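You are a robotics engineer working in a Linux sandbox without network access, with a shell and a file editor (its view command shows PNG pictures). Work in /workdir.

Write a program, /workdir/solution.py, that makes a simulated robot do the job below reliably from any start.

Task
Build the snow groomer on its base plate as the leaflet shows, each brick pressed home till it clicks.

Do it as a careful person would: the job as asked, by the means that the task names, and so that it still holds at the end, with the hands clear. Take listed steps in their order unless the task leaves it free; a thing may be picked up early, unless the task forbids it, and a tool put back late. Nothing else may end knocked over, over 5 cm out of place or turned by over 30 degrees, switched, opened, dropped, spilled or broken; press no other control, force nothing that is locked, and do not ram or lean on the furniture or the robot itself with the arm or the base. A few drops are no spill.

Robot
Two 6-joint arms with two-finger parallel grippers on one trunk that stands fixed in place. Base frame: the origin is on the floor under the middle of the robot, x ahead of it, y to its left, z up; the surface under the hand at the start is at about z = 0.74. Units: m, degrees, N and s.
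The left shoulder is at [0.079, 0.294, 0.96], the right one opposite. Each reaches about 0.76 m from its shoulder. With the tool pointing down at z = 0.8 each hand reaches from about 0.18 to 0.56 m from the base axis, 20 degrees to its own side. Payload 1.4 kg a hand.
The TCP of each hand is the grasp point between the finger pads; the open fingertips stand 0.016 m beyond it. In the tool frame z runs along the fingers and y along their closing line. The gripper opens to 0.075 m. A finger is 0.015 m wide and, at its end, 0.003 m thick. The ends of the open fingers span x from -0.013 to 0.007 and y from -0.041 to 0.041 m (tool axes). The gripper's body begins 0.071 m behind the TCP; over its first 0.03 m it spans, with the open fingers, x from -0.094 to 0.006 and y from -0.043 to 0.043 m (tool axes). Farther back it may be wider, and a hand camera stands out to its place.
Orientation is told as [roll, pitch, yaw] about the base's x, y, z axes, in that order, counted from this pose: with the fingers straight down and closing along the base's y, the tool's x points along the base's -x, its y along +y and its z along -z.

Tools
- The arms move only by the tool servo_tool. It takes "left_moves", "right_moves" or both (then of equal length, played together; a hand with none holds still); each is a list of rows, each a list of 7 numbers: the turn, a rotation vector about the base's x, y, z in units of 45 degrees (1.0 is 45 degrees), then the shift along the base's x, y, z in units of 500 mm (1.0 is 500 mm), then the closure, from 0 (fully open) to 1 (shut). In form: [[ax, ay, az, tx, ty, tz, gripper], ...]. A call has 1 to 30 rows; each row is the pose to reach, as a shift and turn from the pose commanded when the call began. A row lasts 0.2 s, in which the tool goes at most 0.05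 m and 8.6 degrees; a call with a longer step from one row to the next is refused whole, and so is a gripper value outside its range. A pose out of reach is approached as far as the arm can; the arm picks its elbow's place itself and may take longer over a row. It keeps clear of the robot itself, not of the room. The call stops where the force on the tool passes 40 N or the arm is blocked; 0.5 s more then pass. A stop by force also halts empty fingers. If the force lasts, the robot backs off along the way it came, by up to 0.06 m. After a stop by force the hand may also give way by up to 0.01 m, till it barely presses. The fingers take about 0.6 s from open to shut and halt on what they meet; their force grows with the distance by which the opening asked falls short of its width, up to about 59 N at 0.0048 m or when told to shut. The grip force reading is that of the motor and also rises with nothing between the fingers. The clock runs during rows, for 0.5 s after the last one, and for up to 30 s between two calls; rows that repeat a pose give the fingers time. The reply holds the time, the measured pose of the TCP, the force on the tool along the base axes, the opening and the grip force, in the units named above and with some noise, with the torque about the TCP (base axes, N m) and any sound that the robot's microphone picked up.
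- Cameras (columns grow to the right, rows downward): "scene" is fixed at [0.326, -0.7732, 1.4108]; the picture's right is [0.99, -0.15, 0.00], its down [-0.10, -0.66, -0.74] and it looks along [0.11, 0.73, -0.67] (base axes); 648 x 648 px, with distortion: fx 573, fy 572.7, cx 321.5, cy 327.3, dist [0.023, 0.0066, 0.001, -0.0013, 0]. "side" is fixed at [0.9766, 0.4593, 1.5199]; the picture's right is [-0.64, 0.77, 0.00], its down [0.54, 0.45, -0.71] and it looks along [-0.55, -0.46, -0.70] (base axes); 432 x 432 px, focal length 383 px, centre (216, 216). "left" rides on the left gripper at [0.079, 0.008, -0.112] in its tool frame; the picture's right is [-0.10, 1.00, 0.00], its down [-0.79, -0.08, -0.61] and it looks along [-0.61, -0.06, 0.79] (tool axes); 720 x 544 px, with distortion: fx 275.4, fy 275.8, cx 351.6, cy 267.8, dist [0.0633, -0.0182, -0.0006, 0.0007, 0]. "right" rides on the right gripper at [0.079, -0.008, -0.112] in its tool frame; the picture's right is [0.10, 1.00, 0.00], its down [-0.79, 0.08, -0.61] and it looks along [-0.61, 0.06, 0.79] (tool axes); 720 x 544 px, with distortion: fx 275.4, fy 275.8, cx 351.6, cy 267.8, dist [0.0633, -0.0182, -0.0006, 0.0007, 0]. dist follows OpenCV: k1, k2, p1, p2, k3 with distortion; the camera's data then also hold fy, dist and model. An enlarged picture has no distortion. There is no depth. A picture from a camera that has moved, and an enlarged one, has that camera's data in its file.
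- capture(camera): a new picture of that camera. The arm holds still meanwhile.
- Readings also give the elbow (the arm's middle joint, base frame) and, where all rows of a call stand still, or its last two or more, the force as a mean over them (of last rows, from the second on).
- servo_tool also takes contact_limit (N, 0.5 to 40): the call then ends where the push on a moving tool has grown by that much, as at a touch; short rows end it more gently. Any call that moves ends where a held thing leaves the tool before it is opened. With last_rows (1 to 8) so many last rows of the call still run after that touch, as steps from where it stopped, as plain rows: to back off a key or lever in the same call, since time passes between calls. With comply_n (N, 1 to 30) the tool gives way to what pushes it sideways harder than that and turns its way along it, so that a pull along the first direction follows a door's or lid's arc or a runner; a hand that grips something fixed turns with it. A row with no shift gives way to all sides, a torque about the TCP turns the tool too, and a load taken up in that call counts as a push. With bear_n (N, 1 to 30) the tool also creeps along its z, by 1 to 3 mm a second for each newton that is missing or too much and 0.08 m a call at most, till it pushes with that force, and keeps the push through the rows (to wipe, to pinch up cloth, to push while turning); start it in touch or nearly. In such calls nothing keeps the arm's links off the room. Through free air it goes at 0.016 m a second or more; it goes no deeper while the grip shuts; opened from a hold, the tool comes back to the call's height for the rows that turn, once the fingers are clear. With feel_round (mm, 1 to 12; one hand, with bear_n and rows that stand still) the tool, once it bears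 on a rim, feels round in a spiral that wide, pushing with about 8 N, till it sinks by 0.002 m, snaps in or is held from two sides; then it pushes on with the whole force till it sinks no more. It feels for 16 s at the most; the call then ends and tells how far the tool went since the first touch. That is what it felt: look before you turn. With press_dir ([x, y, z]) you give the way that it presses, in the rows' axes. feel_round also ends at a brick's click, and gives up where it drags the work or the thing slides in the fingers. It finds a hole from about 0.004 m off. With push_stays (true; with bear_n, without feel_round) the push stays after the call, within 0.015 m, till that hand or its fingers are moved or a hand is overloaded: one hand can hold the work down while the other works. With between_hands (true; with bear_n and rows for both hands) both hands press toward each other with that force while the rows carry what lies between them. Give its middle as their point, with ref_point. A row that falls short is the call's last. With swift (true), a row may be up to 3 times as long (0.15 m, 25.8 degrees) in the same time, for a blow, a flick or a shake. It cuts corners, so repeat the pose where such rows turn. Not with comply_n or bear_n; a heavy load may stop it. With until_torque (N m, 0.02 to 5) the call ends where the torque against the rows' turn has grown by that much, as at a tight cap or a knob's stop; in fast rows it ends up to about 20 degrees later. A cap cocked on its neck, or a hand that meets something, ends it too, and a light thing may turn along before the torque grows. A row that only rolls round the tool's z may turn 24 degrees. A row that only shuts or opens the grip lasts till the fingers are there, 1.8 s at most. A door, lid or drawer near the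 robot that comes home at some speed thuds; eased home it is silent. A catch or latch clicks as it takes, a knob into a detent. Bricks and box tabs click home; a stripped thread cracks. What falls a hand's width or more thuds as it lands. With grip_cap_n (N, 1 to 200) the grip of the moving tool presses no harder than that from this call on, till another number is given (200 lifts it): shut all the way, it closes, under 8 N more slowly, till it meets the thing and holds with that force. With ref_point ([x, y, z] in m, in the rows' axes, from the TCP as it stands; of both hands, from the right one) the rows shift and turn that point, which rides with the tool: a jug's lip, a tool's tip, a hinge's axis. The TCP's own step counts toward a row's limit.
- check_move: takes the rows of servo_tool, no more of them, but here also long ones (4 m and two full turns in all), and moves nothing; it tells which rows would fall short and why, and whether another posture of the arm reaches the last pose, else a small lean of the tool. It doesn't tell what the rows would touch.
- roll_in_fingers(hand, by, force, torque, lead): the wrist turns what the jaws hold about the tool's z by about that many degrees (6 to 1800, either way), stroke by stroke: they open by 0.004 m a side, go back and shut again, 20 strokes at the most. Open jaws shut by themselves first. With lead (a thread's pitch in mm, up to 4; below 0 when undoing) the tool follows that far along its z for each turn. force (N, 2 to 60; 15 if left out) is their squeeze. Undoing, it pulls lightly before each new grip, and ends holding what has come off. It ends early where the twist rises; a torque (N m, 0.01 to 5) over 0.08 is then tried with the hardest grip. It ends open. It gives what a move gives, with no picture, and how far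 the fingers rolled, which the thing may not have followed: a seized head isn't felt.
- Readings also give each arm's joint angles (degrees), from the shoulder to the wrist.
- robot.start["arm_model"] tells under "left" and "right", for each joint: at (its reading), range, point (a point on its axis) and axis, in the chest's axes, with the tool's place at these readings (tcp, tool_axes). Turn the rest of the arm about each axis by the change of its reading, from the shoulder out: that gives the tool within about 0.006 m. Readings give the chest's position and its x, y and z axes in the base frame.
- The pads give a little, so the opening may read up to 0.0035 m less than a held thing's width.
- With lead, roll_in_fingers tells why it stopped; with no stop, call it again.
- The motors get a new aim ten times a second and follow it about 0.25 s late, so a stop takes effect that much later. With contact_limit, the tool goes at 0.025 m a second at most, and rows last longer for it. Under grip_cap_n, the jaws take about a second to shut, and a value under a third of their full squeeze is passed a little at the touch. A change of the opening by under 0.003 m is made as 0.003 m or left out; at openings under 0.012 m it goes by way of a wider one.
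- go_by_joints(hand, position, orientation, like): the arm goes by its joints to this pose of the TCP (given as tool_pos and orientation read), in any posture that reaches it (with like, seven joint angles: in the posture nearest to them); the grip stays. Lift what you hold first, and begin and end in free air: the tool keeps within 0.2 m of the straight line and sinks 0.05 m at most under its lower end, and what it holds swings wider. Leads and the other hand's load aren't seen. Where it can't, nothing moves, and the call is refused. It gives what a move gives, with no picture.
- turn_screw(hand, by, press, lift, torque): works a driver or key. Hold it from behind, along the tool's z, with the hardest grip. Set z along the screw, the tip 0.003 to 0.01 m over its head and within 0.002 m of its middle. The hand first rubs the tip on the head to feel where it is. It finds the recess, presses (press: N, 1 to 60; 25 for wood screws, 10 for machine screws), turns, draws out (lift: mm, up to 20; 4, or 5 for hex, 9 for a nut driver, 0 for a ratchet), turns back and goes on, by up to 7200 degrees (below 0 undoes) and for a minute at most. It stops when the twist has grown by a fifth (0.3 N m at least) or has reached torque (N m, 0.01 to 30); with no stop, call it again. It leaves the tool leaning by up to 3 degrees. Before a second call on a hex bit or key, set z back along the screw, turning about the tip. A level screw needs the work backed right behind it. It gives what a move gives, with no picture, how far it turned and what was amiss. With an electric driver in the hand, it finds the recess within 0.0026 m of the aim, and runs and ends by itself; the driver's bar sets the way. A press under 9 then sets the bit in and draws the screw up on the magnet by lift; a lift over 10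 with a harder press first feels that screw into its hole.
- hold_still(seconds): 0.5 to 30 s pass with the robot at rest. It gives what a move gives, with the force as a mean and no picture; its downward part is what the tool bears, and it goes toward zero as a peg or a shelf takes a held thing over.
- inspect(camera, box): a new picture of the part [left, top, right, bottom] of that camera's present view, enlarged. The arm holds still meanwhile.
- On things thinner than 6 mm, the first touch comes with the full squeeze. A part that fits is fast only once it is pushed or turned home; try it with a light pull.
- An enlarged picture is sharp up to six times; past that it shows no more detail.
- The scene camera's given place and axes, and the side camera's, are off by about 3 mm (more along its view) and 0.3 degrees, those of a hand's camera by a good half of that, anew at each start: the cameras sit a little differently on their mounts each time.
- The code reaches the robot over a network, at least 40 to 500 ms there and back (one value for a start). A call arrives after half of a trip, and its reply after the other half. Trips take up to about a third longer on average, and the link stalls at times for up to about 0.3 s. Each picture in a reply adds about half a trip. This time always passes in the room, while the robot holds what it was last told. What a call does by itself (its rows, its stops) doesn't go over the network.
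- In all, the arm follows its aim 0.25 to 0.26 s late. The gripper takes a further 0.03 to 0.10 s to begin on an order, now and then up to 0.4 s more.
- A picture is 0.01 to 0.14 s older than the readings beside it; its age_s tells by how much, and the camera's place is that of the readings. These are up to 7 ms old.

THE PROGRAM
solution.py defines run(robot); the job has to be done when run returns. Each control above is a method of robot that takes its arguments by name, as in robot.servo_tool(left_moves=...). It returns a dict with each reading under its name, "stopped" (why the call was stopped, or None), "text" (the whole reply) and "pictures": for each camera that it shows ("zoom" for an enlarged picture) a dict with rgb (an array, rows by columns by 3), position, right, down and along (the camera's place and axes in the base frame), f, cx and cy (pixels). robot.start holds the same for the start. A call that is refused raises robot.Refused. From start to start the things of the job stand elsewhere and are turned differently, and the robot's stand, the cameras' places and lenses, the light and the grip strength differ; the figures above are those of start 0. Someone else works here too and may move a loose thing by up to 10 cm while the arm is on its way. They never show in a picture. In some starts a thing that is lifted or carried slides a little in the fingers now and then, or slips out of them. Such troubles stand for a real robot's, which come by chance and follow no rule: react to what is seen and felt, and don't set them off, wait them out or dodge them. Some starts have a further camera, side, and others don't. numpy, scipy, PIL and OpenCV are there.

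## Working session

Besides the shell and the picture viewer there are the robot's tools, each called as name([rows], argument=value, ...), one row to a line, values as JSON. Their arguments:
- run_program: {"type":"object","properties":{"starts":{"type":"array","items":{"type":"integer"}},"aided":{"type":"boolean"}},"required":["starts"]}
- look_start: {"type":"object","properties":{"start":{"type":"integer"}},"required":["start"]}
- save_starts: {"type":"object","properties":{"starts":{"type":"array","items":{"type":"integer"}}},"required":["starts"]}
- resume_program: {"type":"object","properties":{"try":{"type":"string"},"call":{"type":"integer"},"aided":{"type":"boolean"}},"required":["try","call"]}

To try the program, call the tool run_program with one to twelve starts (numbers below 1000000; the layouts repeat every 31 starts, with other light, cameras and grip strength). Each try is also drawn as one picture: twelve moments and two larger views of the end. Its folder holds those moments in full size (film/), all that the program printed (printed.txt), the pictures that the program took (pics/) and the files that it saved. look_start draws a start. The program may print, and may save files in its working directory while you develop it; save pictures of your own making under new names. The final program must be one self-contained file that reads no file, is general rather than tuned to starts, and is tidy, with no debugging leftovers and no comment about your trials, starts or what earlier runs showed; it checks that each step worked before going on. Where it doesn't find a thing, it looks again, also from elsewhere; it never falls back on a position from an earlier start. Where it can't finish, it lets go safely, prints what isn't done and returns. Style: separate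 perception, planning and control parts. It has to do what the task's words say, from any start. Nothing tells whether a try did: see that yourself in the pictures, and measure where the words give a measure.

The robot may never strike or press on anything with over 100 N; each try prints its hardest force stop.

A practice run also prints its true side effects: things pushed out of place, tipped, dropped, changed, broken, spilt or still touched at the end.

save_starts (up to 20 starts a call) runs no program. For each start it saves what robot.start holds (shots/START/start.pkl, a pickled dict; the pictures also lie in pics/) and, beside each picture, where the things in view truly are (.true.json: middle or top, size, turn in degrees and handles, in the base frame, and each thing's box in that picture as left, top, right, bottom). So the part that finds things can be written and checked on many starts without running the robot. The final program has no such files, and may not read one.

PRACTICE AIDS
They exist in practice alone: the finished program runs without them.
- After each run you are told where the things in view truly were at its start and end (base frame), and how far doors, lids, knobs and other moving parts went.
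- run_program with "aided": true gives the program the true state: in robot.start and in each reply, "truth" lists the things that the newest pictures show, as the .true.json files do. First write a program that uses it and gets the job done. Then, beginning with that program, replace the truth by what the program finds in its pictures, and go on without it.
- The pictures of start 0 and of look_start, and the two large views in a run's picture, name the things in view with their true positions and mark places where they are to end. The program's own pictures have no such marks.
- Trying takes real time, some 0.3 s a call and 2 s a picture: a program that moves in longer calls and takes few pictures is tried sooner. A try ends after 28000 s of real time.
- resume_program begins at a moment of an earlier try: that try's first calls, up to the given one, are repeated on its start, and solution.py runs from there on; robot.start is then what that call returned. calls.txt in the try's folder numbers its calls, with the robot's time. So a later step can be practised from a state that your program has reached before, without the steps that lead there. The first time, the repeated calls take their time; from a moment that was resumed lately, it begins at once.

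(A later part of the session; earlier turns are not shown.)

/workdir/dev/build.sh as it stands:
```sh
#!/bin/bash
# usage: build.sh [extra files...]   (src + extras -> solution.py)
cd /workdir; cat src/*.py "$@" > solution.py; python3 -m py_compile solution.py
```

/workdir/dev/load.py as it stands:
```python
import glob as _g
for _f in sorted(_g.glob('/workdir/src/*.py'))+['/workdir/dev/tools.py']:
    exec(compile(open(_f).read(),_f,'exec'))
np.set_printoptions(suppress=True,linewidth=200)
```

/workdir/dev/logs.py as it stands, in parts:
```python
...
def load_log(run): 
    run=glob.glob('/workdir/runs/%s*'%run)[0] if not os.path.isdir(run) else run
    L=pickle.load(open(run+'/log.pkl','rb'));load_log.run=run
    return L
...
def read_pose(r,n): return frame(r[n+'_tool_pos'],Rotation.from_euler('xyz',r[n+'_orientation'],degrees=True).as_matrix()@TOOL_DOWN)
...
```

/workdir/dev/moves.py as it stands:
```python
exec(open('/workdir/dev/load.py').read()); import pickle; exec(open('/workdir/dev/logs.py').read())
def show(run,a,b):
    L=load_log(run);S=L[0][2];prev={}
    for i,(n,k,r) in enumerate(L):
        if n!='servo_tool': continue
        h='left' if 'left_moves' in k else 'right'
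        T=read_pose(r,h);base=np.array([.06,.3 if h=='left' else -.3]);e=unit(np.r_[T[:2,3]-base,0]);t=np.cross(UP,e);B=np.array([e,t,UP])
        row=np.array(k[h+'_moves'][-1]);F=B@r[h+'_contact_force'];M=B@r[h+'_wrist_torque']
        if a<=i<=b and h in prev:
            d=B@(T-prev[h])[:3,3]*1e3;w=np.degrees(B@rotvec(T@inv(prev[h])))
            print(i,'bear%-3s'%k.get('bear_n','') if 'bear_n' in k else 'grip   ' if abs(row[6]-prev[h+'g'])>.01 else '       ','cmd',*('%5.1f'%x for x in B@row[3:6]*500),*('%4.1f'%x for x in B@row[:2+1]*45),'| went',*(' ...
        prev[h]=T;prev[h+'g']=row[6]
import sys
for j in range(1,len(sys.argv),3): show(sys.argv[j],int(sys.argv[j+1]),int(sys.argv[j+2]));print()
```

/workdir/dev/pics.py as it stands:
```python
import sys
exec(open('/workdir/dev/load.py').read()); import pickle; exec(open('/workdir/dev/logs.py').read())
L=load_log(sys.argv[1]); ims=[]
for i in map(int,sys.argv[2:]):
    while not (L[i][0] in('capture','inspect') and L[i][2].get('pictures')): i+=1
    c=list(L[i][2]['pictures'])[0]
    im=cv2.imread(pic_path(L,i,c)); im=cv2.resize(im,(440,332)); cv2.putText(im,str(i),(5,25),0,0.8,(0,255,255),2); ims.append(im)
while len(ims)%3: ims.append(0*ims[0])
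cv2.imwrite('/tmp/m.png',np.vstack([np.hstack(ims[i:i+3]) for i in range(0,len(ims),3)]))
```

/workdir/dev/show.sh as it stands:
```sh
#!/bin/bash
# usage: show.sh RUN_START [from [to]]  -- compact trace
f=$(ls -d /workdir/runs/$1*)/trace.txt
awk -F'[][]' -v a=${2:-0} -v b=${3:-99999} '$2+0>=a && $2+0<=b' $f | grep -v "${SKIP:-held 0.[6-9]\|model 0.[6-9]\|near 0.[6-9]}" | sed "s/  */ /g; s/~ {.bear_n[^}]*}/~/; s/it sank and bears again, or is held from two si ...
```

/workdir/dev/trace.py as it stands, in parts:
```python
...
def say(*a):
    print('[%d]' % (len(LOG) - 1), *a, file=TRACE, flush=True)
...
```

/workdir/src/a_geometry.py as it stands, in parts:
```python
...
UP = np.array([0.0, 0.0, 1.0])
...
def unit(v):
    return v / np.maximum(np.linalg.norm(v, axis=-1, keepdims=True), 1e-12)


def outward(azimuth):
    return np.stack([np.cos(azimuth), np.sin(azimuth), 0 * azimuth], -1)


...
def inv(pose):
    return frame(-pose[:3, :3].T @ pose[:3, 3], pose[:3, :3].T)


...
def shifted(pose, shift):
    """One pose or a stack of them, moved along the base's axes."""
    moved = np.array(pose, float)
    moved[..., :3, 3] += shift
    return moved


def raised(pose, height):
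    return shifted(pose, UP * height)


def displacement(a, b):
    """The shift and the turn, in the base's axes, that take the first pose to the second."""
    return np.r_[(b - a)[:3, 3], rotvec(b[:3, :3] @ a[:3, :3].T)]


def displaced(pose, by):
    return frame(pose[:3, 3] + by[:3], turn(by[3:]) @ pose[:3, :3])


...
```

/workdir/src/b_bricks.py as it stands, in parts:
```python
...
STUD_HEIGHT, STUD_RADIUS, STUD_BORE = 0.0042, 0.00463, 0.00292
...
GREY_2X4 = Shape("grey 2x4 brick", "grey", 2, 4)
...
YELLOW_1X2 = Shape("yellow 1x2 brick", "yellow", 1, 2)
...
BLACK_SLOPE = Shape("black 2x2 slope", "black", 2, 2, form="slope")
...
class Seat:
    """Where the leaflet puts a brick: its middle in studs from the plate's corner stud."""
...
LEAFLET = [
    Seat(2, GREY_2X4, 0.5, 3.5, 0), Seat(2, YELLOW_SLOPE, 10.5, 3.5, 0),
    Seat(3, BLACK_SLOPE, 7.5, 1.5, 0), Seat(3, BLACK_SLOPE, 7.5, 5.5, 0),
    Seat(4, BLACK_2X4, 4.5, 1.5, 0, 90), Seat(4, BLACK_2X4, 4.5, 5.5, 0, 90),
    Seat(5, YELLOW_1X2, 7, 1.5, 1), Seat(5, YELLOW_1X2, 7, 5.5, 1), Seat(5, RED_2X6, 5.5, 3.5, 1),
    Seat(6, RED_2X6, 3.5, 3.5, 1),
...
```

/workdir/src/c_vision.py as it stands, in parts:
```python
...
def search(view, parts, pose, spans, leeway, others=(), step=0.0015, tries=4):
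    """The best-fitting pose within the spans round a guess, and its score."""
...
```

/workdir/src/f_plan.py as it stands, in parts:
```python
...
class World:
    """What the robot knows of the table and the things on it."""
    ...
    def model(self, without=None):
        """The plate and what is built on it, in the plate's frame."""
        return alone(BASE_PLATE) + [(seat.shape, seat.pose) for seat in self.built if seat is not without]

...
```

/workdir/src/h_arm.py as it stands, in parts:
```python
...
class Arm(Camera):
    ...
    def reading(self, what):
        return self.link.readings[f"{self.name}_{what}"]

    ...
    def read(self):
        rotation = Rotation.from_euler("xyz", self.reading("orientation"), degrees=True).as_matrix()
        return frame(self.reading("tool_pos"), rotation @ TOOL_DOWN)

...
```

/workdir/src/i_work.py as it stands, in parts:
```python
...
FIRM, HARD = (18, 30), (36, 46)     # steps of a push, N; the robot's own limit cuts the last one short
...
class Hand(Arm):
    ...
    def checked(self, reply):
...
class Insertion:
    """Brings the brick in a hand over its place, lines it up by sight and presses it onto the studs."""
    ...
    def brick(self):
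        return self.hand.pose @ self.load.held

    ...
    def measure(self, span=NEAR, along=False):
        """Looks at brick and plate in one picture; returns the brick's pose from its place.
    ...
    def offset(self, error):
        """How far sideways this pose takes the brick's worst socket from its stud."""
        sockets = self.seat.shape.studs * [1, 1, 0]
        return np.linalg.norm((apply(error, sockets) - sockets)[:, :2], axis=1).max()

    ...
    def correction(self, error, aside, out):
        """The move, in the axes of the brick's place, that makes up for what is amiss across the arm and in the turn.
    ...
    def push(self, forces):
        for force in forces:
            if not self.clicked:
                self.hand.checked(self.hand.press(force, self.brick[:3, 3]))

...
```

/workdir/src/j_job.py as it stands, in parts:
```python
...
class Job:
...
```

```bash
cd /workdir; SKIP=zzz dev/show.sh 027_start130 805 836 | head -40; SKIP=zzz dev/show.sh 027_start130 931 975 | head -50;  python3 dev/pics.py 027_start130 818 837 851 871 931 940; cp /tmp/m.png /tmp/m1.png;  python3 dev/pics.py 027_start125 627 629 631 637 642 644; python3 -c "
import cv2,numpy as np
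cv2.imwrite('/tmp/m.png',np.vstack([cv2.imread('/tmp/m1.png'),cv2.imread('/tmp/m.png')]))"; python3 dev/moves.py 027_start125 622 641
```

```text
[807] model 0.74 -0.1 -0.4 0.2 0.2 -0.4 -0.2
[807] DONE short 0 q [13. 38. 84. 58. 91. 42.]
[807] STEP BUILD grey round brick right -20/16 cost 5.2 from [ 0.362 -0.072] to [-0.024 -0.024] t=1415
[809] near 0.76 -13.4 12.2 3.7 0.5 0.6 15.1
[811] near 0.72 0.9 0.2 0.8 0.1 0.0 -3.3
[813] shut 14.7 -0.2 0.1 -2.3 0.5 0.2 -0.8
[816] held 0.56 0.1 2.7 -4.4 8.9 -3.8 -0.8
[819] model 0.67 0.8 0.5 0.1 0.4 -0.5 -0.2
[819] Ew -0.2 3.1 24.1 0.7 0.3 0.1 off 3.06 s 0.56 0.67 F 0.5 -0.1 0.1
[821] E -1.1 3.7 8.8 0.5 0.1 -0.2 off 3.84 s 0.56 0.73 F -1.1 0.4 1.0
[823] E 1.7 -0.6 5.1 0.1 -0.1 -0.2 off 1.78 s 0.56 0.72 F 4.7 0.5 -1.4
[825] E 1.1 0.2 5.8 0.2 -0.0 -0.2 off 1.13 s 0.56 0.72 F -1.3 0.4 -0.3
[827] E 0.1 1.6 6.9 0.5 0.1 -0.3 off 1.58 s 0.56 0.72 F -2.8 -0.1 -0.3
[829] E 0.2 1.5 6.8 0.5 0.1 -0.3 off 1.47 s 0.56 0.72 F 1.7 -0.5 0.2
[831] E 1.0 -0.1 4.9 0.2 -0.1 -0.6 off 1.05 s 0.56 0.73 F 4.4 -0.7 -0.5
[833] E 0.7 -0.4 6.4 0.4 -0.1 -0.6 off 0.75 s 0.56 0.73 F 3.2 -0.8 -1.0
[835] press 18 F 2.5 -0.4 19.4 T 0.07 0.24 0.03
[836] press 30 F 1.7 -1.4 29.4 T 0.18 0.32 0.0
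[931] E 0.5 0.4 1.5 -0.0 0.1 -4.3 off 0.66 s 0.60 0.71 F -0.4 0.5 30.2
[932] press 36 F 1.9 -1.3 33.0 T 0.26 0.27 -0.02
[933] ~ {} the force on the tool passed its limit at 44 N (the readings are from after the stop)
[933] press 46 F -0.3 -0.6 7.4 T 0.07 0.08 0.0
[934] press 4 F 3.8 -1.2 4.3 T 0.09 0.07 0.01
[938] model 0.66 -9.5 0.4 0.4 0.2 -0.5 7.1
[938] DONE short 1 q [ 5. 47. 73. 78. 62. 64.]
[938] TAMP right [-24. -24. 103.] 0/0t
[941] model 0.69 -1.6 -0.0 0.7 0.2 -0.4 0.1
[945] press 18 F 0.6 1.1 1.1 T -0.01 -0.03 0.01
[946] press 4 F -2.5 -1.2 4.2 T -0.03 0.02 -0.01
[948] short 1
[948] TAMP right [-23. -24. 104.] -10/0t
[950] model 0.70 0.9 0.8 0.4 0.3 -0.6 -0.2
[954] press 18 F 1.4 0.8 0.6 T 0.05 0.01 0.0
[955] press 4 F 2.4 0.5 3.3 T -0.03 -0.02 0.01
[957] short 1
[957] TAMP right [-24. -24. 104.] 10/0t
[959] model 0.70 -0.8 -1.8 0.9 0.2 -0.2 0.3
[963] press 18 F 0.1 0.6 1.2 T 0.03 0.0 0.03
[964] press 4 F 1.5 0.0 2.5 T 0.04 0.06 -0.01
[965] short 1
[965] TAMP right [-24. -24. 104.] 10/0t
[967] model 0.68 1.2 -1.4 0.7 0.1 -0.4 0.2
[971] press 18 F 0.5 -0.8 0.6 T -0.02 0.02 0.0
[972] press 4 F 2.8 1.1 4.4 T -0.03 -0.01 0.01
[974] short 1
[975] model 0.69 1.2 -0.1 0.6 0.1 -0.5 0.2
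[975] seat grey round brick False
[975] STEP BUILD orange round brick right 0/32 cost 0.2 from [0.376 0.056] to [0. 0.] t=1702
622         cmd   2.7   1.0   3.3  0.0 -0.4  0.1 | went   3.4   1.4   3.8 -0.0  0.0  0.1 | F  -1.3  -0.9  -0.4 -0.01 -0.05  0.00 
623 grip    cmd -13.0 -11.1  -0.7 11.1 50.5 154.6 | went -13.9  -9.9  -0.2 11.2 50.8 154.0 | F   1.9   0.2  -0.6 -0.04 -0.02 -0.01 
624         cmd  13.7   5.4  -1.5  4.1  1.0 17.8 | went  13.7   4.5  -1.1  4.0  1.1 17.6 | F   2.4  -0.0   0.5 -0.01 -0.04 -0.02 
626         cmd  -0.4   2.8  -8.8  0.0  0.2  0.0 | went   0.7   2.6  -6.6  0.0 -0.2  0.3 | F   0.7  -0.9   1.0  0.01  0.00 -0.03 
628         cmd  -1.3   1.3 -20.9  0.0  0.5 -0.1 | went  -0.5   0.3 -18.2 -0.3  0.3  0.1 | F  -2.6  -0.1  10.4  0.04 -0.15  0.03 
630         cmd   1.9   0.4  -0.3  0.3  6.0 -0.5 | went   5.1   2.4   1.9  0.3  5.7 -0.5 | F  -1.1   1.6  14.5  0.10 -0.25  0.04 
632         cmd   1.8  -1.7  -1.9 -0.0  1.7 -0.6 | went  -1.2  -1.7   0.5  0.3  2.4 -0.6 | F  -1.6   2.9  18.5  0.16 -0.31  0.06 
634         cmd   1.0  -2.0  -1.9  0.8 -0.4 -0.1 | went  -0.3  -0.9  -0.5  0.7 -0.1 -0.2 | F  -1.4   4.8  22.2  0.06 -0.31  0.05 
636         cmd   1.2  -1.7  -1.7  0.8  1.0  0.0 | went  -0.8  -1.0  -0.4  1.1  1.3 -0.2 | F  -0.5   5.2  25.1  0.02 -0.33  0.07 
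638 grip    cmd   0.0   0.0   0.0  0.0  0.0  0.0 | went  -0.2  -0.0   0.0  0.0  0.0  0.0 | F   0.2   6.1  25.0  0.07 -0.37  0.06 
639 grip    cmd   0.0   0.0   0.0  0.0  0.0  0.0 | went   2.0  -1.5 -11.5  0.0 -0.6  0.2 | F  -0.5   0.1   0.7 -0.02 -0.04 -0.03 
640         cmd   0.0  -0.0  35.0 -0.0  0.0  0.0 | went  -0.2  -0.4  33.1 -0.0  0.1  0.0 | F   1.5  -0.1  -0.6  0.03 -0.04 -0.03 
641         cmd -133.4  11.9 259.3  3.6 -24.1 -90.1 | went -132.6  12.8 259.9  3.7 -23.9 -89.6 | F  -0.0  -0.3  -1.3 -0.00 -0.02  0.01 
```

View /tmp/m.png

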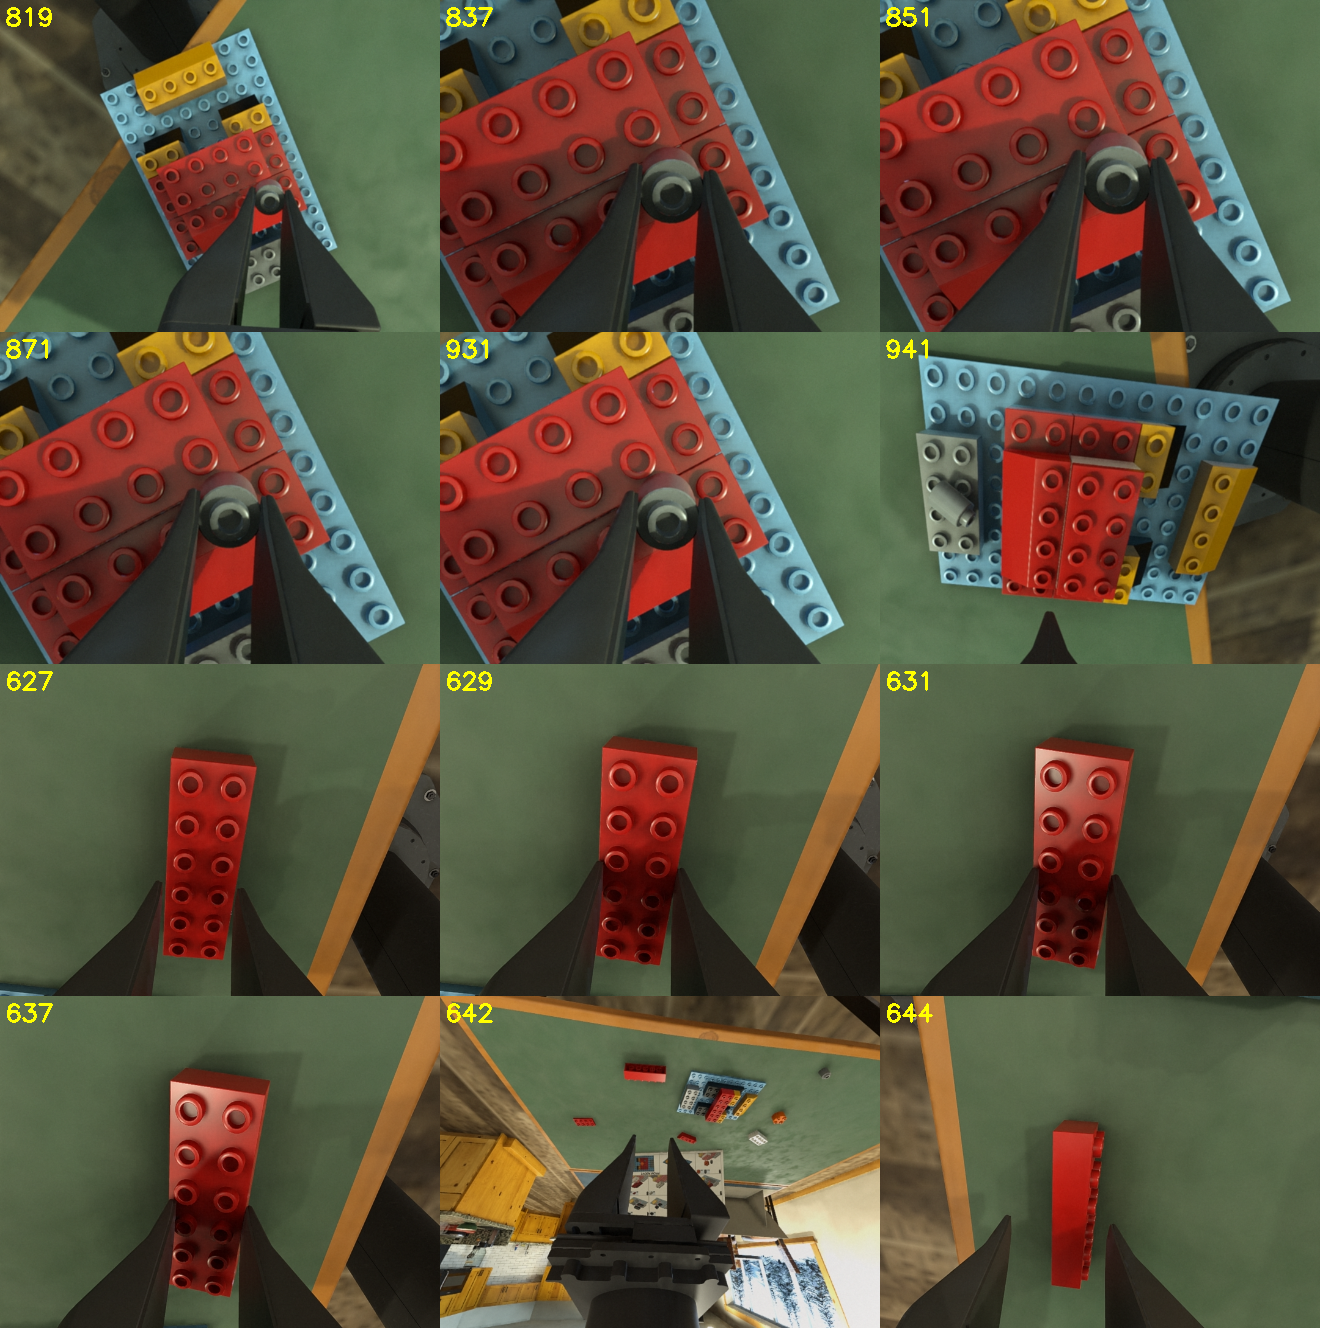

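```bash
cd /workdir; cat > dev/misses.py <<'E'
# for each insertion with misses: held fit, and (before landing) -> (after press) offsets
import sys,glob,re
for f in sorted(glob.glob('/workdir/runs/%s*/trace.txt'%sys.argv[1])):
    cur=None
    def flush():
        if cur and len(cur['L'])>=int(sys.argv[2]): print(f.split('/')[-2][9:],cur['name'],cur['i'],'held',cur['held']);print('    ',' '.join(cur['L']))
    lines=open(f).read().split('\n')
    for k,l in enumerate(lines):
        if 'STEP' in l or 'FINISH' in l:
            flush();m=re.search(r'\[(\d+)\] STEP BUILD (.*) cost',l);cur=m and dict(name=m[2],i=m[1],held=[],L=[]);last=''
        if not cur: continue
        if ' held ' in l: cur['held'].append(l.split('held ')[1])
        m=re.search(r'\sE (\S+) (\S+) (\S+) (\S+) (\S+) (\S+) ',l)
        if m and 'press 30' in last: cur['L'].append('(%s %s %s;%s)'%(m[1],m[2],m[3],m[6]))
        if ' ~ ' not in l: last=l
E
python3 dev/misses.py 027 3 | cut -c1-260
```

```text
124 red 2x6 brick right 0/32 439 held ['0.78 0.3 -0.2 0.2 -0.1 -0.1 -0.1']
     (-0.3 1.3 4.0;-0.2) (-0.3 1.2 4.0;0.0) (-0.2 1.2 3.9;-0.2)
124 white 2x4 brick left 0/64 574 held ['0.76 -0.4 -0.2 0.3 -0.0 -0.0 0.1']
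     (1.3 -0.6 4.3;1.7) (-0.1 -1.1 4.1;0.3) (0.8 -1.0 4.6;0.6)
126 black 2x2 slope right 10/32 185 held ['0.69 -0.1 0.3 -0.1 0.0 -0.0 -0.1', '0.67 0.3 0.1 0.2 0.3 -1.1 -0.1']
     (-0.1 1.5 4.3;-0.0) (0.1 2.6 4.5;0.1) (-0.1 2.6 4.3;0.3) (-0.1 1.8 4.4;0.5) (-0.3 2.0 4.3;0.7) (0.2 1.2 4.2;1.0) (-0.7 2.1 4.3;0.0) (0.5 1.0 4.3;0.6) (1.1 2.1 4.5;1.1) (-0.8 1.3 4.3;1.0)
126 black 2x2 slope right 10/32 408 held ['0.76 0.5 -0.5 0.2 -0.6 0.4 0.1']
     (1.0 0.4 3.9;-0.0) (1.8 -1.0 3.9;0.8) (0.8 -0.1 4.0;0.9) (1.6 1.2 4.1;1.2)
126 black 2x4 brick right -10/32 522 held ['0.74 0.3 0.2 0.1 0.1 0.1 -0.2']
     (0.8 -0.0 4.0;-0.3) (1.3 0.5 3.8;-0.1) (0.8 -0.0 3.8;-0.2) (1.2 -0.1 3.7;0.1)
126 yellow 1x2 brick right 0/32 646 held ['0.77 -1.2 -0.4 -0.2 -0.1 0.3 -0.3']
     (0.9 -0.2 4.1;0.6) (0.9 -0.9 4.1;0.8) (1.6 -0.4 4.0;0.6) (0.7 -0.1 4.0;1.3)
126 red 2x4 slope right 20/64 964 held ['0.78 -0.5 -0.3 -0.2 -0.0 0.5 -0.2', '0.71 0.3 -0.0 0.7 0.0 0.2 -0.2']
     (0.4 -2.4 4.1;0.7) (1.1 -1.3 4.0;1.2) (0.1 -1.2 3.8;0.7) (0.2 -1.0 4.4;0.4) (1.7 -0.4 4.3;1.0) (0.4 -1.5 4.4;0.7) (0.3 -1.4 4.1;1.1)
127 black 2x2 slope right 0/32 181 held ['0.78 -0.1 0.3 0.1 0.1 -0.0 -0.2']
     (-0.1 1.5 4.0;-0.8) (0.9 2.1 4.1;0.6) (0.1 1.8 4.2;0.8)
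127 black 2x4 brick right 0/32 309 held ['0.76 -0.2 1.9 0.2 0.0 -0.1 0.1']
     (-0.7 0.1 3.6;0.1) (-0.7 0.1 3.5;-0.1) (0.1 0.4 -0.1;-0.2)
127 yellow 1x2 brick right 10/32 416 held ['0.81 -1.5 -0.4 1.4 -0.1 0.3 0.5']
     (0.3 -1.1 3.9;0.6) (-0.2 -0.8 3.7;0.6) (0.5 -0.2 4.0;-0.3) (0.5 -1.0 3.9;0.3) (-0.4 0.8 4.2;0.4)
129 yellow 2x4 slope right 0/64 118 held ['0.76 0.6 0.3 0.0 -0.1 -0.3 0.0']
     (0.3 -1.6 3.9;0.9) (-0.1 -1.4 3.7;0.2) (0.7 -1.7 3.7;0.6) (0.9 -3.3 3.7;0.3) (1.2 -2.7 3.6;-0.0)
129 black 2x2 slope right 0/32 304 held ['0.57 0.5 -0.1 0.6 0.7 -1.7 -0.6', '0.52 -0.2 0.1 0.0 0.5 2.2 -0.3']
     (1.2 -1.7 4.3;-0.7) (0.5 -0.4 4.3;-1.1) (-0.2 -0.8 4.1;-1.4)
129 yellow 1x2 brick right 0/32 456 held ['0.80 0.3 -0.5 0.4 -0.3 0.3 -0.1', '0.71 0.1 -0.0 0.3 -0.1 0.3 -0.2']
     (0.1 -1.0 3.8;-0.4) (0.6 -0.1 3.8;0.1) (1.3 0.5 3.8;-1.1) (0.4 0.2 3.7;-1.3) (0.5 0.3 3.7;-1.4) (1.0 -1.2 3.7;-1.0) (1.0 1.5 3.8;-1.5) (0.4 -0.7 3.7;-1.8) (1.2 -1.2 3.8;-2.1) (-0.2 -1.2 3.7;-0.2)
129 yellow 1x2 brick right 10/32 653 held ['0.73 -0.3 -0.4 0.4 0.2 0.4 -0.6']
     (-0.4 -0.9 3.9;-0.8) (0.4 -1.9 3.9;-0.4) (1.7 -1.4 3.7;0.2)
129 yellow 1x2 brick right -10/32 738 held ['0.80 0.8 0.3 -0.5 -0.0 -0.0 -0.0']
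     (-0.1 -1.1 4.0;0.1) (-0.1 -0.9 3.8;-0.4) (0.2 -1.1 3.8;0.4) (-0.7 -0.2 4.1;0.1)
129 white 2x4 brick right 0/32 930 held ['0.69 -0.3 -0.0 -0.1 0.0 -0.1 -0.1', '0.65 -0.0 -0.3 0.2 -0.9 0.2 -0.2']
     (-0.4 1.4 4.2;0.4) (0.3 1.2 4.1;0.6) (0.5 1.4 4.2;-0.0) (-0.5 1.3 4.2;-0.2)
129 grey round brick right 0/16 1126 held ['0.56 0.5 0.3 -2.1 -0.4 -0.9 0.2']
     (1.2 -1.2 3.5;0.0) (0.3 -0.8 3.5;-0.2) (-0.5 -0.3 3.5;-0.1) (0.9 -1.4 3.4;0.3) (-0.2 -1.0 3.4;0.4) (0.8 -1.1 3.4;0.7)
130 red 2x6 brick right 0/32 446 held ['0.79 0.4 -0.2 0.4 0.1 -0.3 0.0']
     (0.1 -1.1 3.9;0.4) (0.3 -1.0 3.9;0.3) (-0.2 -2.0 3.8;-0.1)
130 white 2x4 brick right 0/32 607 held ['0.77 0.4 0.8 0.0 -0.0 0.1 -0.1']
     (-0.5 -1.1 4.1;0.4) (-1.2 -1.2 4.1;-0.3) (0.2 -1.2 4.0;-0.3) (0.3 -1.4 4.0;-0.2) (-0.9 -0.3 3.9;0.1) (-0.4 -2.0 3.9;-0.4)
130 grey round brick right -20/16 807 held ['0.56 0.1 2.7 -4.4 8.9 -3.8 -0.8', '0.60 -0.1 0.2 -0.2 0.7 0.8 0.4']
     (0.3 1.2 1.8;-2.1) (0.5 -1.1 5.3;-3.0) (0.7 0.6 1.7;-4.3) (1.0 -0.7 4.7;-4.4) (0.4 1.3 1.4;-3.8) (0.5 0.4 1.5;-4.3)
131 black 2x2 slope right 0/32 193 held ['0.63 0.3 -0.6 0.8 -0.4 -0.7 0.4', '0.48 -0.2 -0.0 0.0 -0.1 1.9 -0.0', '0.57 -0.0 0.0 0.1 0.1 0.2 -0.3']
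     (0.4 -0.0 3.9;0.6) (-0.1 2.0 4.0;0.8) (-1.1 1.9 3.9;1.6) (-0.0 1.5 4.0;0.1) (-0.4 1.3 4.0;0.7) (0.9 0.6 4.0;1.0) (-0.6 2.3 4.0;0.5) (-0.5 1.4 4.1;0.9) (0.4 1.2 3.9;0.8) (-1.5 2.3 4.0;1.3)
131 black 2x2 slope right 0/32 372 held ['0.72 0.4 0.5 0.5 -0.0 0.0 -0.1']
     (-1.0 -0.6 4.1;0.4) (-2.0 -0.4 4.1;-0.0) (0.2 0.7 4.1;-1.0) (0.0 0.8 3.9;-0.2) (-0.9 1.0 4.0;-0.0) (0.6 0.9 4.0;0.1) (-0.1 1.0 3.9;-0.4)
131 black 2x2 slope right 10/32 572 held ['0.70 0.4 0.4 0.6 -0.0 -0.1 0.4']
     (-1.0 0.6 4.3;-0.0) (-0.5 0.7 4.3;-0.6) (-0.2 0.7 4.2;1.1) (-0.8 0.7 4.3;1.6) (-0.8 1.3 4.3;0.3)
131 grey round brick right 0/16 1091 held ['0.64 1.1 0.5 -0.8 0.3 -1.2 -0.0']
     (-0.5 0.6 3.9;0.0) (-0.8 1.1 3.8;0.3) (0.3 0.8 3.8;0.2) (-0.6 -0.2 3.8;0.6) (-1.1 -1.0 3.7;0.3)
```

```bash
cd /workdir; export OMP_NUM_THREADS=1; cat > dev/cmd.py <<'E'
# track the commanded pose through a log; print command - read
exec(open('/workdir/dev/load.py').read()); exec(open('/workdir/dev/logs.py').read())
import sys
L=load_log(sys.argv[1]);a,b=int(sys.argv[2]),int(sys.argv[3]);C={h:read_pose(L[0][2],h) for h in('left','right')}
for i,(n,k,r) in enumerate(L):
    if n!='servo_tool': continue
    h='left' if 'left_moves' in k else 'right';T=read_pose(r,h);row=np.array(k[h+'_moves'][-1])
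    C[h]=displaced(C[h],np.r_[row[3:6]*.5,np.radians(row[:3]*45)]);tag=''
    if r['stopped'] or 'out of reach' in r['text'] or 'bear_n' in k: C[h]=T;tag='RESET '+('bear' if 'bear_n' in k else 'stop' if r['stopped'] else 'reach')
    base=np.array([.06,.3 if h=='left' else -.3]);e=unit(np.r_[T[:2,3]-base,0]);B=np.array([e,np.cross(UP,e),UP]);d=displacement(T,C[h])
    if a<=i<=b: print(i,h[0],'lead',*('%5.1f'%x for x in B@d[:3]*1e3),*('%4.1f'%x for x in np.degrees(B@d[3:])),'| F',*('%5.1f'%x for x in B@r[h+'_contact_force']),*('%5.2f'%x for x in B@r[h+'_wrist_torque']),tag,str(r.get('heard',''))[:20])
E
python3 dev/cmd.py 027_start124 570 630;  python3 dev/cmd.py 027_start128 575 604
```

```text
570 l lead  11.4   0.6  10.2 -1.7 -0.1 -0.1 | F   2.7  -0.9   2.5 -0.01  0.08 -0.01  
571 l lead   9.8   0.7  10.2 -1.7  0.3 -0.1 | F   3.1  -0.9   3.7  0.02  0.10  0.00  
572 l lead   8.4   1.3  14.6 -1.8  0.6  0.0 | F  -0.3   0.4  -0.9 -0.05 -0.01 -0.01  
573 l lead   7.7   1.3  12.8 -2.1  0.7 -0.0 | F  -1.4   0.3  -0.9 -0.00 -0.06 -0.04  
575 l lead   2.7  -7.8   9.5 -1.7  1.9 -0.1 | F   0.0   0.0   1.0  0.04  0.06  0.02  
577 l lead   3.7  -6.8  10.3 -1.4  1.6 -0.1 | F  -0.6   0.4   1.1 -0.04  0.03  0.04  
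579 l lead   3.3  -6.6  10.2 -1.5  1.4 -0.0 | F  -1.1  -0.0   1.4  0.01  0.02  0.01  
580 l lead   3.2  -7.5  10.0 -1.4  1.2 -0.1 | F  -2.2   0.2   1.5  0.03 -0.02 -0.03  
581 l lead   3.0  -7.1  13.1 -1.4  1.3 -0.1 | F  -0.4   0.3  -2.1 -0.01 -0.04  0.00  
582 l lead   2.3  -7.1  13.5 -1.4  1.3 -0.1 | F   2.2  -0.0  -1.5 -0.01 -0.01  0.01  
584 l lead   9.8   0.6  13.4 -0.6 -2.2  0.5 | F   4.4   0.5   0.5  0.00  0.03 -0.04  
586 l lead   7.9  -0.2  11.5 -0.8 -2.2  0.6 | F  -5.8  -0.5   0.4  0.02  0.03  0.01  
588 l lead   8.6  -0.5  14.6 -0.9 -2.7  0.5 | F   6.0  -0.1  -1.8 -0.01  0.02 -0.05  
590 l lead   8.0  -0.9  11.0 -0.9 -2.4  0.5 | F  -2.5  -0.3  -0.1  0.02  0.02  0.03  
591 l lead  -1.5   9.4  -5.0  2.8  0.4 -0.5 | F   1.0   1.8  22.1 -0.08  0.56  0.01  
592 l lead -12.5  12.9 -10.6  4.2  3.0 -1.0 | F   7.1   0.7  28.1 -0.15  0.65  0.04  
594 l lead  -6.1  -0.7   7.7 -0.1  1.2 -0.5 | F  -2.1   0.7   5.7  0.01 -0.18  0.04  
595 l lead   5.5  -0.4  11.3 -0.3 -1.7 -0.2 | F  -3.6  -0.2   0.1 -0.03 -0.03  0.02  
596 l lead   8.5  -1.9  12.6 -0.6 -2.2  0.1 | F   5.5   0.1  -0.7 -0.00 -0.01 -0.02  
599 l lead   9.2  -1.1  13.3 -0.6 -2.4  0.3 | F   4.8   0.2  -0.5  0.01  0.06 -0.01  
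601 l lead   8.5  -1.2  10.1 -0.6 -2.2  0.4 | F  -1.7   0.5   1.7  0.02 -0.04  0.01  
602 l lead   0.2   7.7  -3.9  2.2 -0.1  0.2 | F  -0.8   0.1  19.9  0.08  0.04  0.03  
603 l lead  -3.0  14.2  -8.5  4.5  0.6 -0.4 | F   2.0   0.6  27.4 -0.05  0.70 -0.06  
605 l lead  -4.1   0.8   7.2  0.1  0.8 -0.5 | F   1.7   0.5   5.8  0.03 -0.07 -0.04  
606 l lead   5.0   0.2  12.0 -0.4 -1.5 -0.4 | F  -4.4  -0.6  -0.7 -0.04 -0.05  0.01  
607 l lead   9.0  -1.3  13.5 -0.9 -2.6 -0.1 | F   2.2  -0.5  -0.5  0.02  0.02  0.02  
610 l lead   7.6  -0.9  13.7 -0.9 -2.6 -0.0 | F   4.6   0.4  -1.5  0.00  0.01  0.04  
612 l lead   7.4  -0.4  13.7 -0.9 -2.8 -0.0 | F   3.0  -0.0  -1.3  0.02  0.03  0.01  
614 l lead   8.9   0.0  14.1 -0.9 -2.6  0.2 | F   3.6   0.2  -1.4  0.05  0.03  0.03  
616 l lead   9.0  -0.1  14.2 -0.8 -2.5  0.5 | F   3.1  -0.5   0.0  0.03  0.03 -0.01  
618 l lead   8.2  -0.7  13.5 -0.8 -2.4  0.4 | F  -1.0  -0.7  -0.3 -0.00 -0.06 -0.02  
620 l lead   7.9  -1.2   9.8 -0.8 -2.3  0.4 | F   0.6   0.0   2.9  0.06  0.09 -0.04  
621 l lead  -2.5   7.6  -3.2  2.3  0.4 -0.2 | F   1.0  -0.2  21.5  0.19  0.52 -0.04  
622 l lead -13.3  14.5  -7.8  4.4  2.9 -0.9 | F   5.5  -0.1  28.7  0.05  0.71 -0.03  
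624 l lead  -8.6   1.0   9.1  0.2  1.8 -0.7 | F   3.3   0.1   5.2  0.02 -0.19  0.01  
625 l lead   5.8  -0.0  13.4 -0.4 -1.7 -0.1 | F  -2.0  -0.5  -1.8 -0.04 -0.06  0.05  
626 l lead  11.2  -1.7  15.1 -1.1 -3.0  0.2 | F   1.8  -0.6  -2.3  0.02  0.07  0.02  
629 l lead  10.5  -1.8  14.9 -1.3 -2.9 -0.1 | F   4.0   0.5  -1.1  0.04  0.10  0.01  
575 r lead  -0.8  -0.6   4.0  0.0  0.2 -0.4 | F   5.9  -1.4   0.2  0.02  0.03  0.01  
577 r lead   0.6   0.6   2.2  0.6  0.1 -0.6 | F  -4.4   0.4  -0.2 -0.07  0.05  0.02  
578 r lead  -0.4   0.5   2.1  0.7  0.0 -0.7 | F   1.6  -1.6   1.2 -0.01  0.02  0.01  
580 r lead  -0.3   0.5   1.7  0.4 -0.1 -0.6 | F   1.6   0.2   1.0 -0.01  0.04  0.01  
582 r lead  -0.2  -1.2   1.8  0.0 -0.0 -0.6 | F  -3.4  -0.3   1.7  0.01  0.02  0.00  
583 r lead  -0.4  -1.2   1.6  0.0 -0.0 -0.6 | F   0.1   0.3   2.7 -0.05  0.08 -0.03  
584 r lead  -0.8  -1.3   5.3  0.0  0.1 -0.5 | F   5.8  -0.7  -0.6 -0.02 -0.00  0.02  
585 r lead  -0.7  -1.0   4.5  0.0  0.2 -0.4 | F   5.5  -0.8  -1.1 -0.03  0.01  0.01  
587 r lead  -0.6  -0.4   3.8  0.2 -0.1 -0.6 | F  -2.9   0.4   0.0 -0.00 -0.01 -0.03  
589 r lead  -0.5  -1.0   1.7  0.5 -0.1 -0.8 | F  -0.2   0.1   0.8  0.01 -0.00  0.01  
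591 r lead   0.1  -0.0   2.0  0.5  0.0 -0.6 | F   0.1   0.1   0.7 -0.05  0.00  0.02  
593 r lead  -0.5   0.4   3.2  0.6 -0.0 -0.7 | F  -3.1   0.9   0.7  0.04  0.01  0.00  
595 r lead  -1.3   0.6   4.2  0.7 -0.2 -0.6 | F   1.7  -0.3  -0.4 -0.02 -0.04  0.02  
597 r lead  -0.1   0.3   0.9  0.5 -0.3 -0.5 | F   3.8  -1.0   7.6 -0.10  0.37  0.05  
598 r lead -16.5  -4.5  -8.8 -1.5  3.6 -0.2 | F   3.3  -2.4  17.7 -0.11  0.60  0.10  
599 r lead -37.5 -10.3 -16.1 -3.8  8.6  1.0 | F   8.0  -0.7  26.6 -0.08  0.72  0.12  
601 r lead -18.7  -0.4  -2.0 -0.1  4.1  0.8 | F  -1.3  -1.1   5.6 -0.04 -0.19 -0.07  
602 r lead  -9.1  -1.0   3.3 -0.3  1.9  0.4 | F   4.2  -1.0   0.3  0.02 -0.13 -0.03  
603 r lead  -0.9  -0.9   5.4  0.0 -0.3 -0.2 | F  -0.7  -0.0  -2.6  0.08 -0.05 -0.02  
```

```bash
cd /workdir
cat > exp/slide.py <<'E'


# ---- experiment: light landing and sliding on the studs
RES = []
_first = [Seat(2, BLACK_SLOPE, 7.5, 1.5, 0), Seat(2, GREY_2X4, 0.5, 3.5, 0), Seat(2, YELLOW_1X2, 7, 5.5, 0)]
for _s in _first:
    LEAFLET.remove(next(x for x in LEAFLET if x.shape is _s.shape))
LEAFLET[:0] = _first
_rng = np.random.default_rng(int(time.time() * 1e3) % 100000)

def _land(self, error, aside, depth):
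    hand, lead = self.hand, 0.0
    radial = unit(np.r_[self.brick[:2, 3] - hand.model.base, 0])
    out = unit(radial @ (self.plate @ self.place)[:3, :3] * [1, 1, 0])
    for look in range(1, 5):
        move, height = self.correction(error, aside, out), error[2, 3]
        self.touching = look == 4 or look > 1 and not move.any()
        move[:3] += out * (lead - (error[:3, 3] - aside) @ out)
        move[2] = (STUD_HEIGHT - depth if self.touching else np.clip(height, self.HOVER - 0.001, self.HOVER + 0.002)) - height
        goal = self.plate @ self.place @ displaced(error, move) @ inv(self.load.held)
        hand.checked(hand.move(goal, row_shift=0.004))
        if self.touching:
            return out, error, move, lead
        error = self.measure()
        lead = (lead + (hand.pose - goal)[:3, 3] @ radial) * look / (look + 1)

def _snap(self):
    e = self.measure(along=True)
    return dict(e=e, plate=self.plate.copy(), F=self.hand.force, M=np.array(self.hand.reading('wrist_torque')), tool=self.hand.pose, q=self.hand.q)

_engage = Insertion.engage
def engage(self):
    hand = self.hand
    error = self.measure()
    for trial in range(9):
        depth = (0.0015, 0.003, 0.0045)[trial % 3]
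        aside = 0.0012 * outward(np.float64(_rng.uniform(0, 6.283)))
        out, e0, move, lead = _land(self, error, aside, depth)
        snaps = [_snap(self)]
        for k in range(2):
            e = snaps[-1]['e']
            miss = e[:3, 3] * [1, 1, 0]
            if np.linalg.norm(miss) < 0.0005:
                break
            shift = (self.plate @ self.place)[:3, :3] @ (-miss - unit(miss) * 0.0022) * [1, 1, 0]
            hand.checked(hand.move(shifted(hand.pose, shift), row_shift=0.0008))
            snaps.append(_snap(self))
        RES.append(dict(shape=self.seat.shape.name, depth=depth, aside=aside, out=out, e0=e0, move=move, lead=lead, snaps=snaps))
        pickle.dump(RES, open('slide.pkl', 'wb'))
        hand.checked(hand.move(raised(hand.pose, depth + 0.0035)))
        self.touching = False
        error = self.measure(along=True)
        RES[-1]['after'] = error
        if error[2, 3] < 0.0045 and self.offset(error) < 0.0005:
            say('CAUGHT')
            hand.checked(hand.move(raised(hand.pose, -depth - 0.0045)))
            self.touching = True
            self.push(FIRM + HARD[:1])
            return True
    return _engage(self)
Insertion.engage = engage
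_to_build = World.to_build
_plan = Job.plan
class Enough(Exception): pass
def plan(self):
    if len(self.world.built) >= 3: raise Enough
    return _plan(self)
Job.plan = plan
_run2 = run
def run(robot):
    try: _run2(robot)
    except Enough: pass
E
dev/build.sh dev/trace.py exp/slide.py
```

```text
(no output)
```

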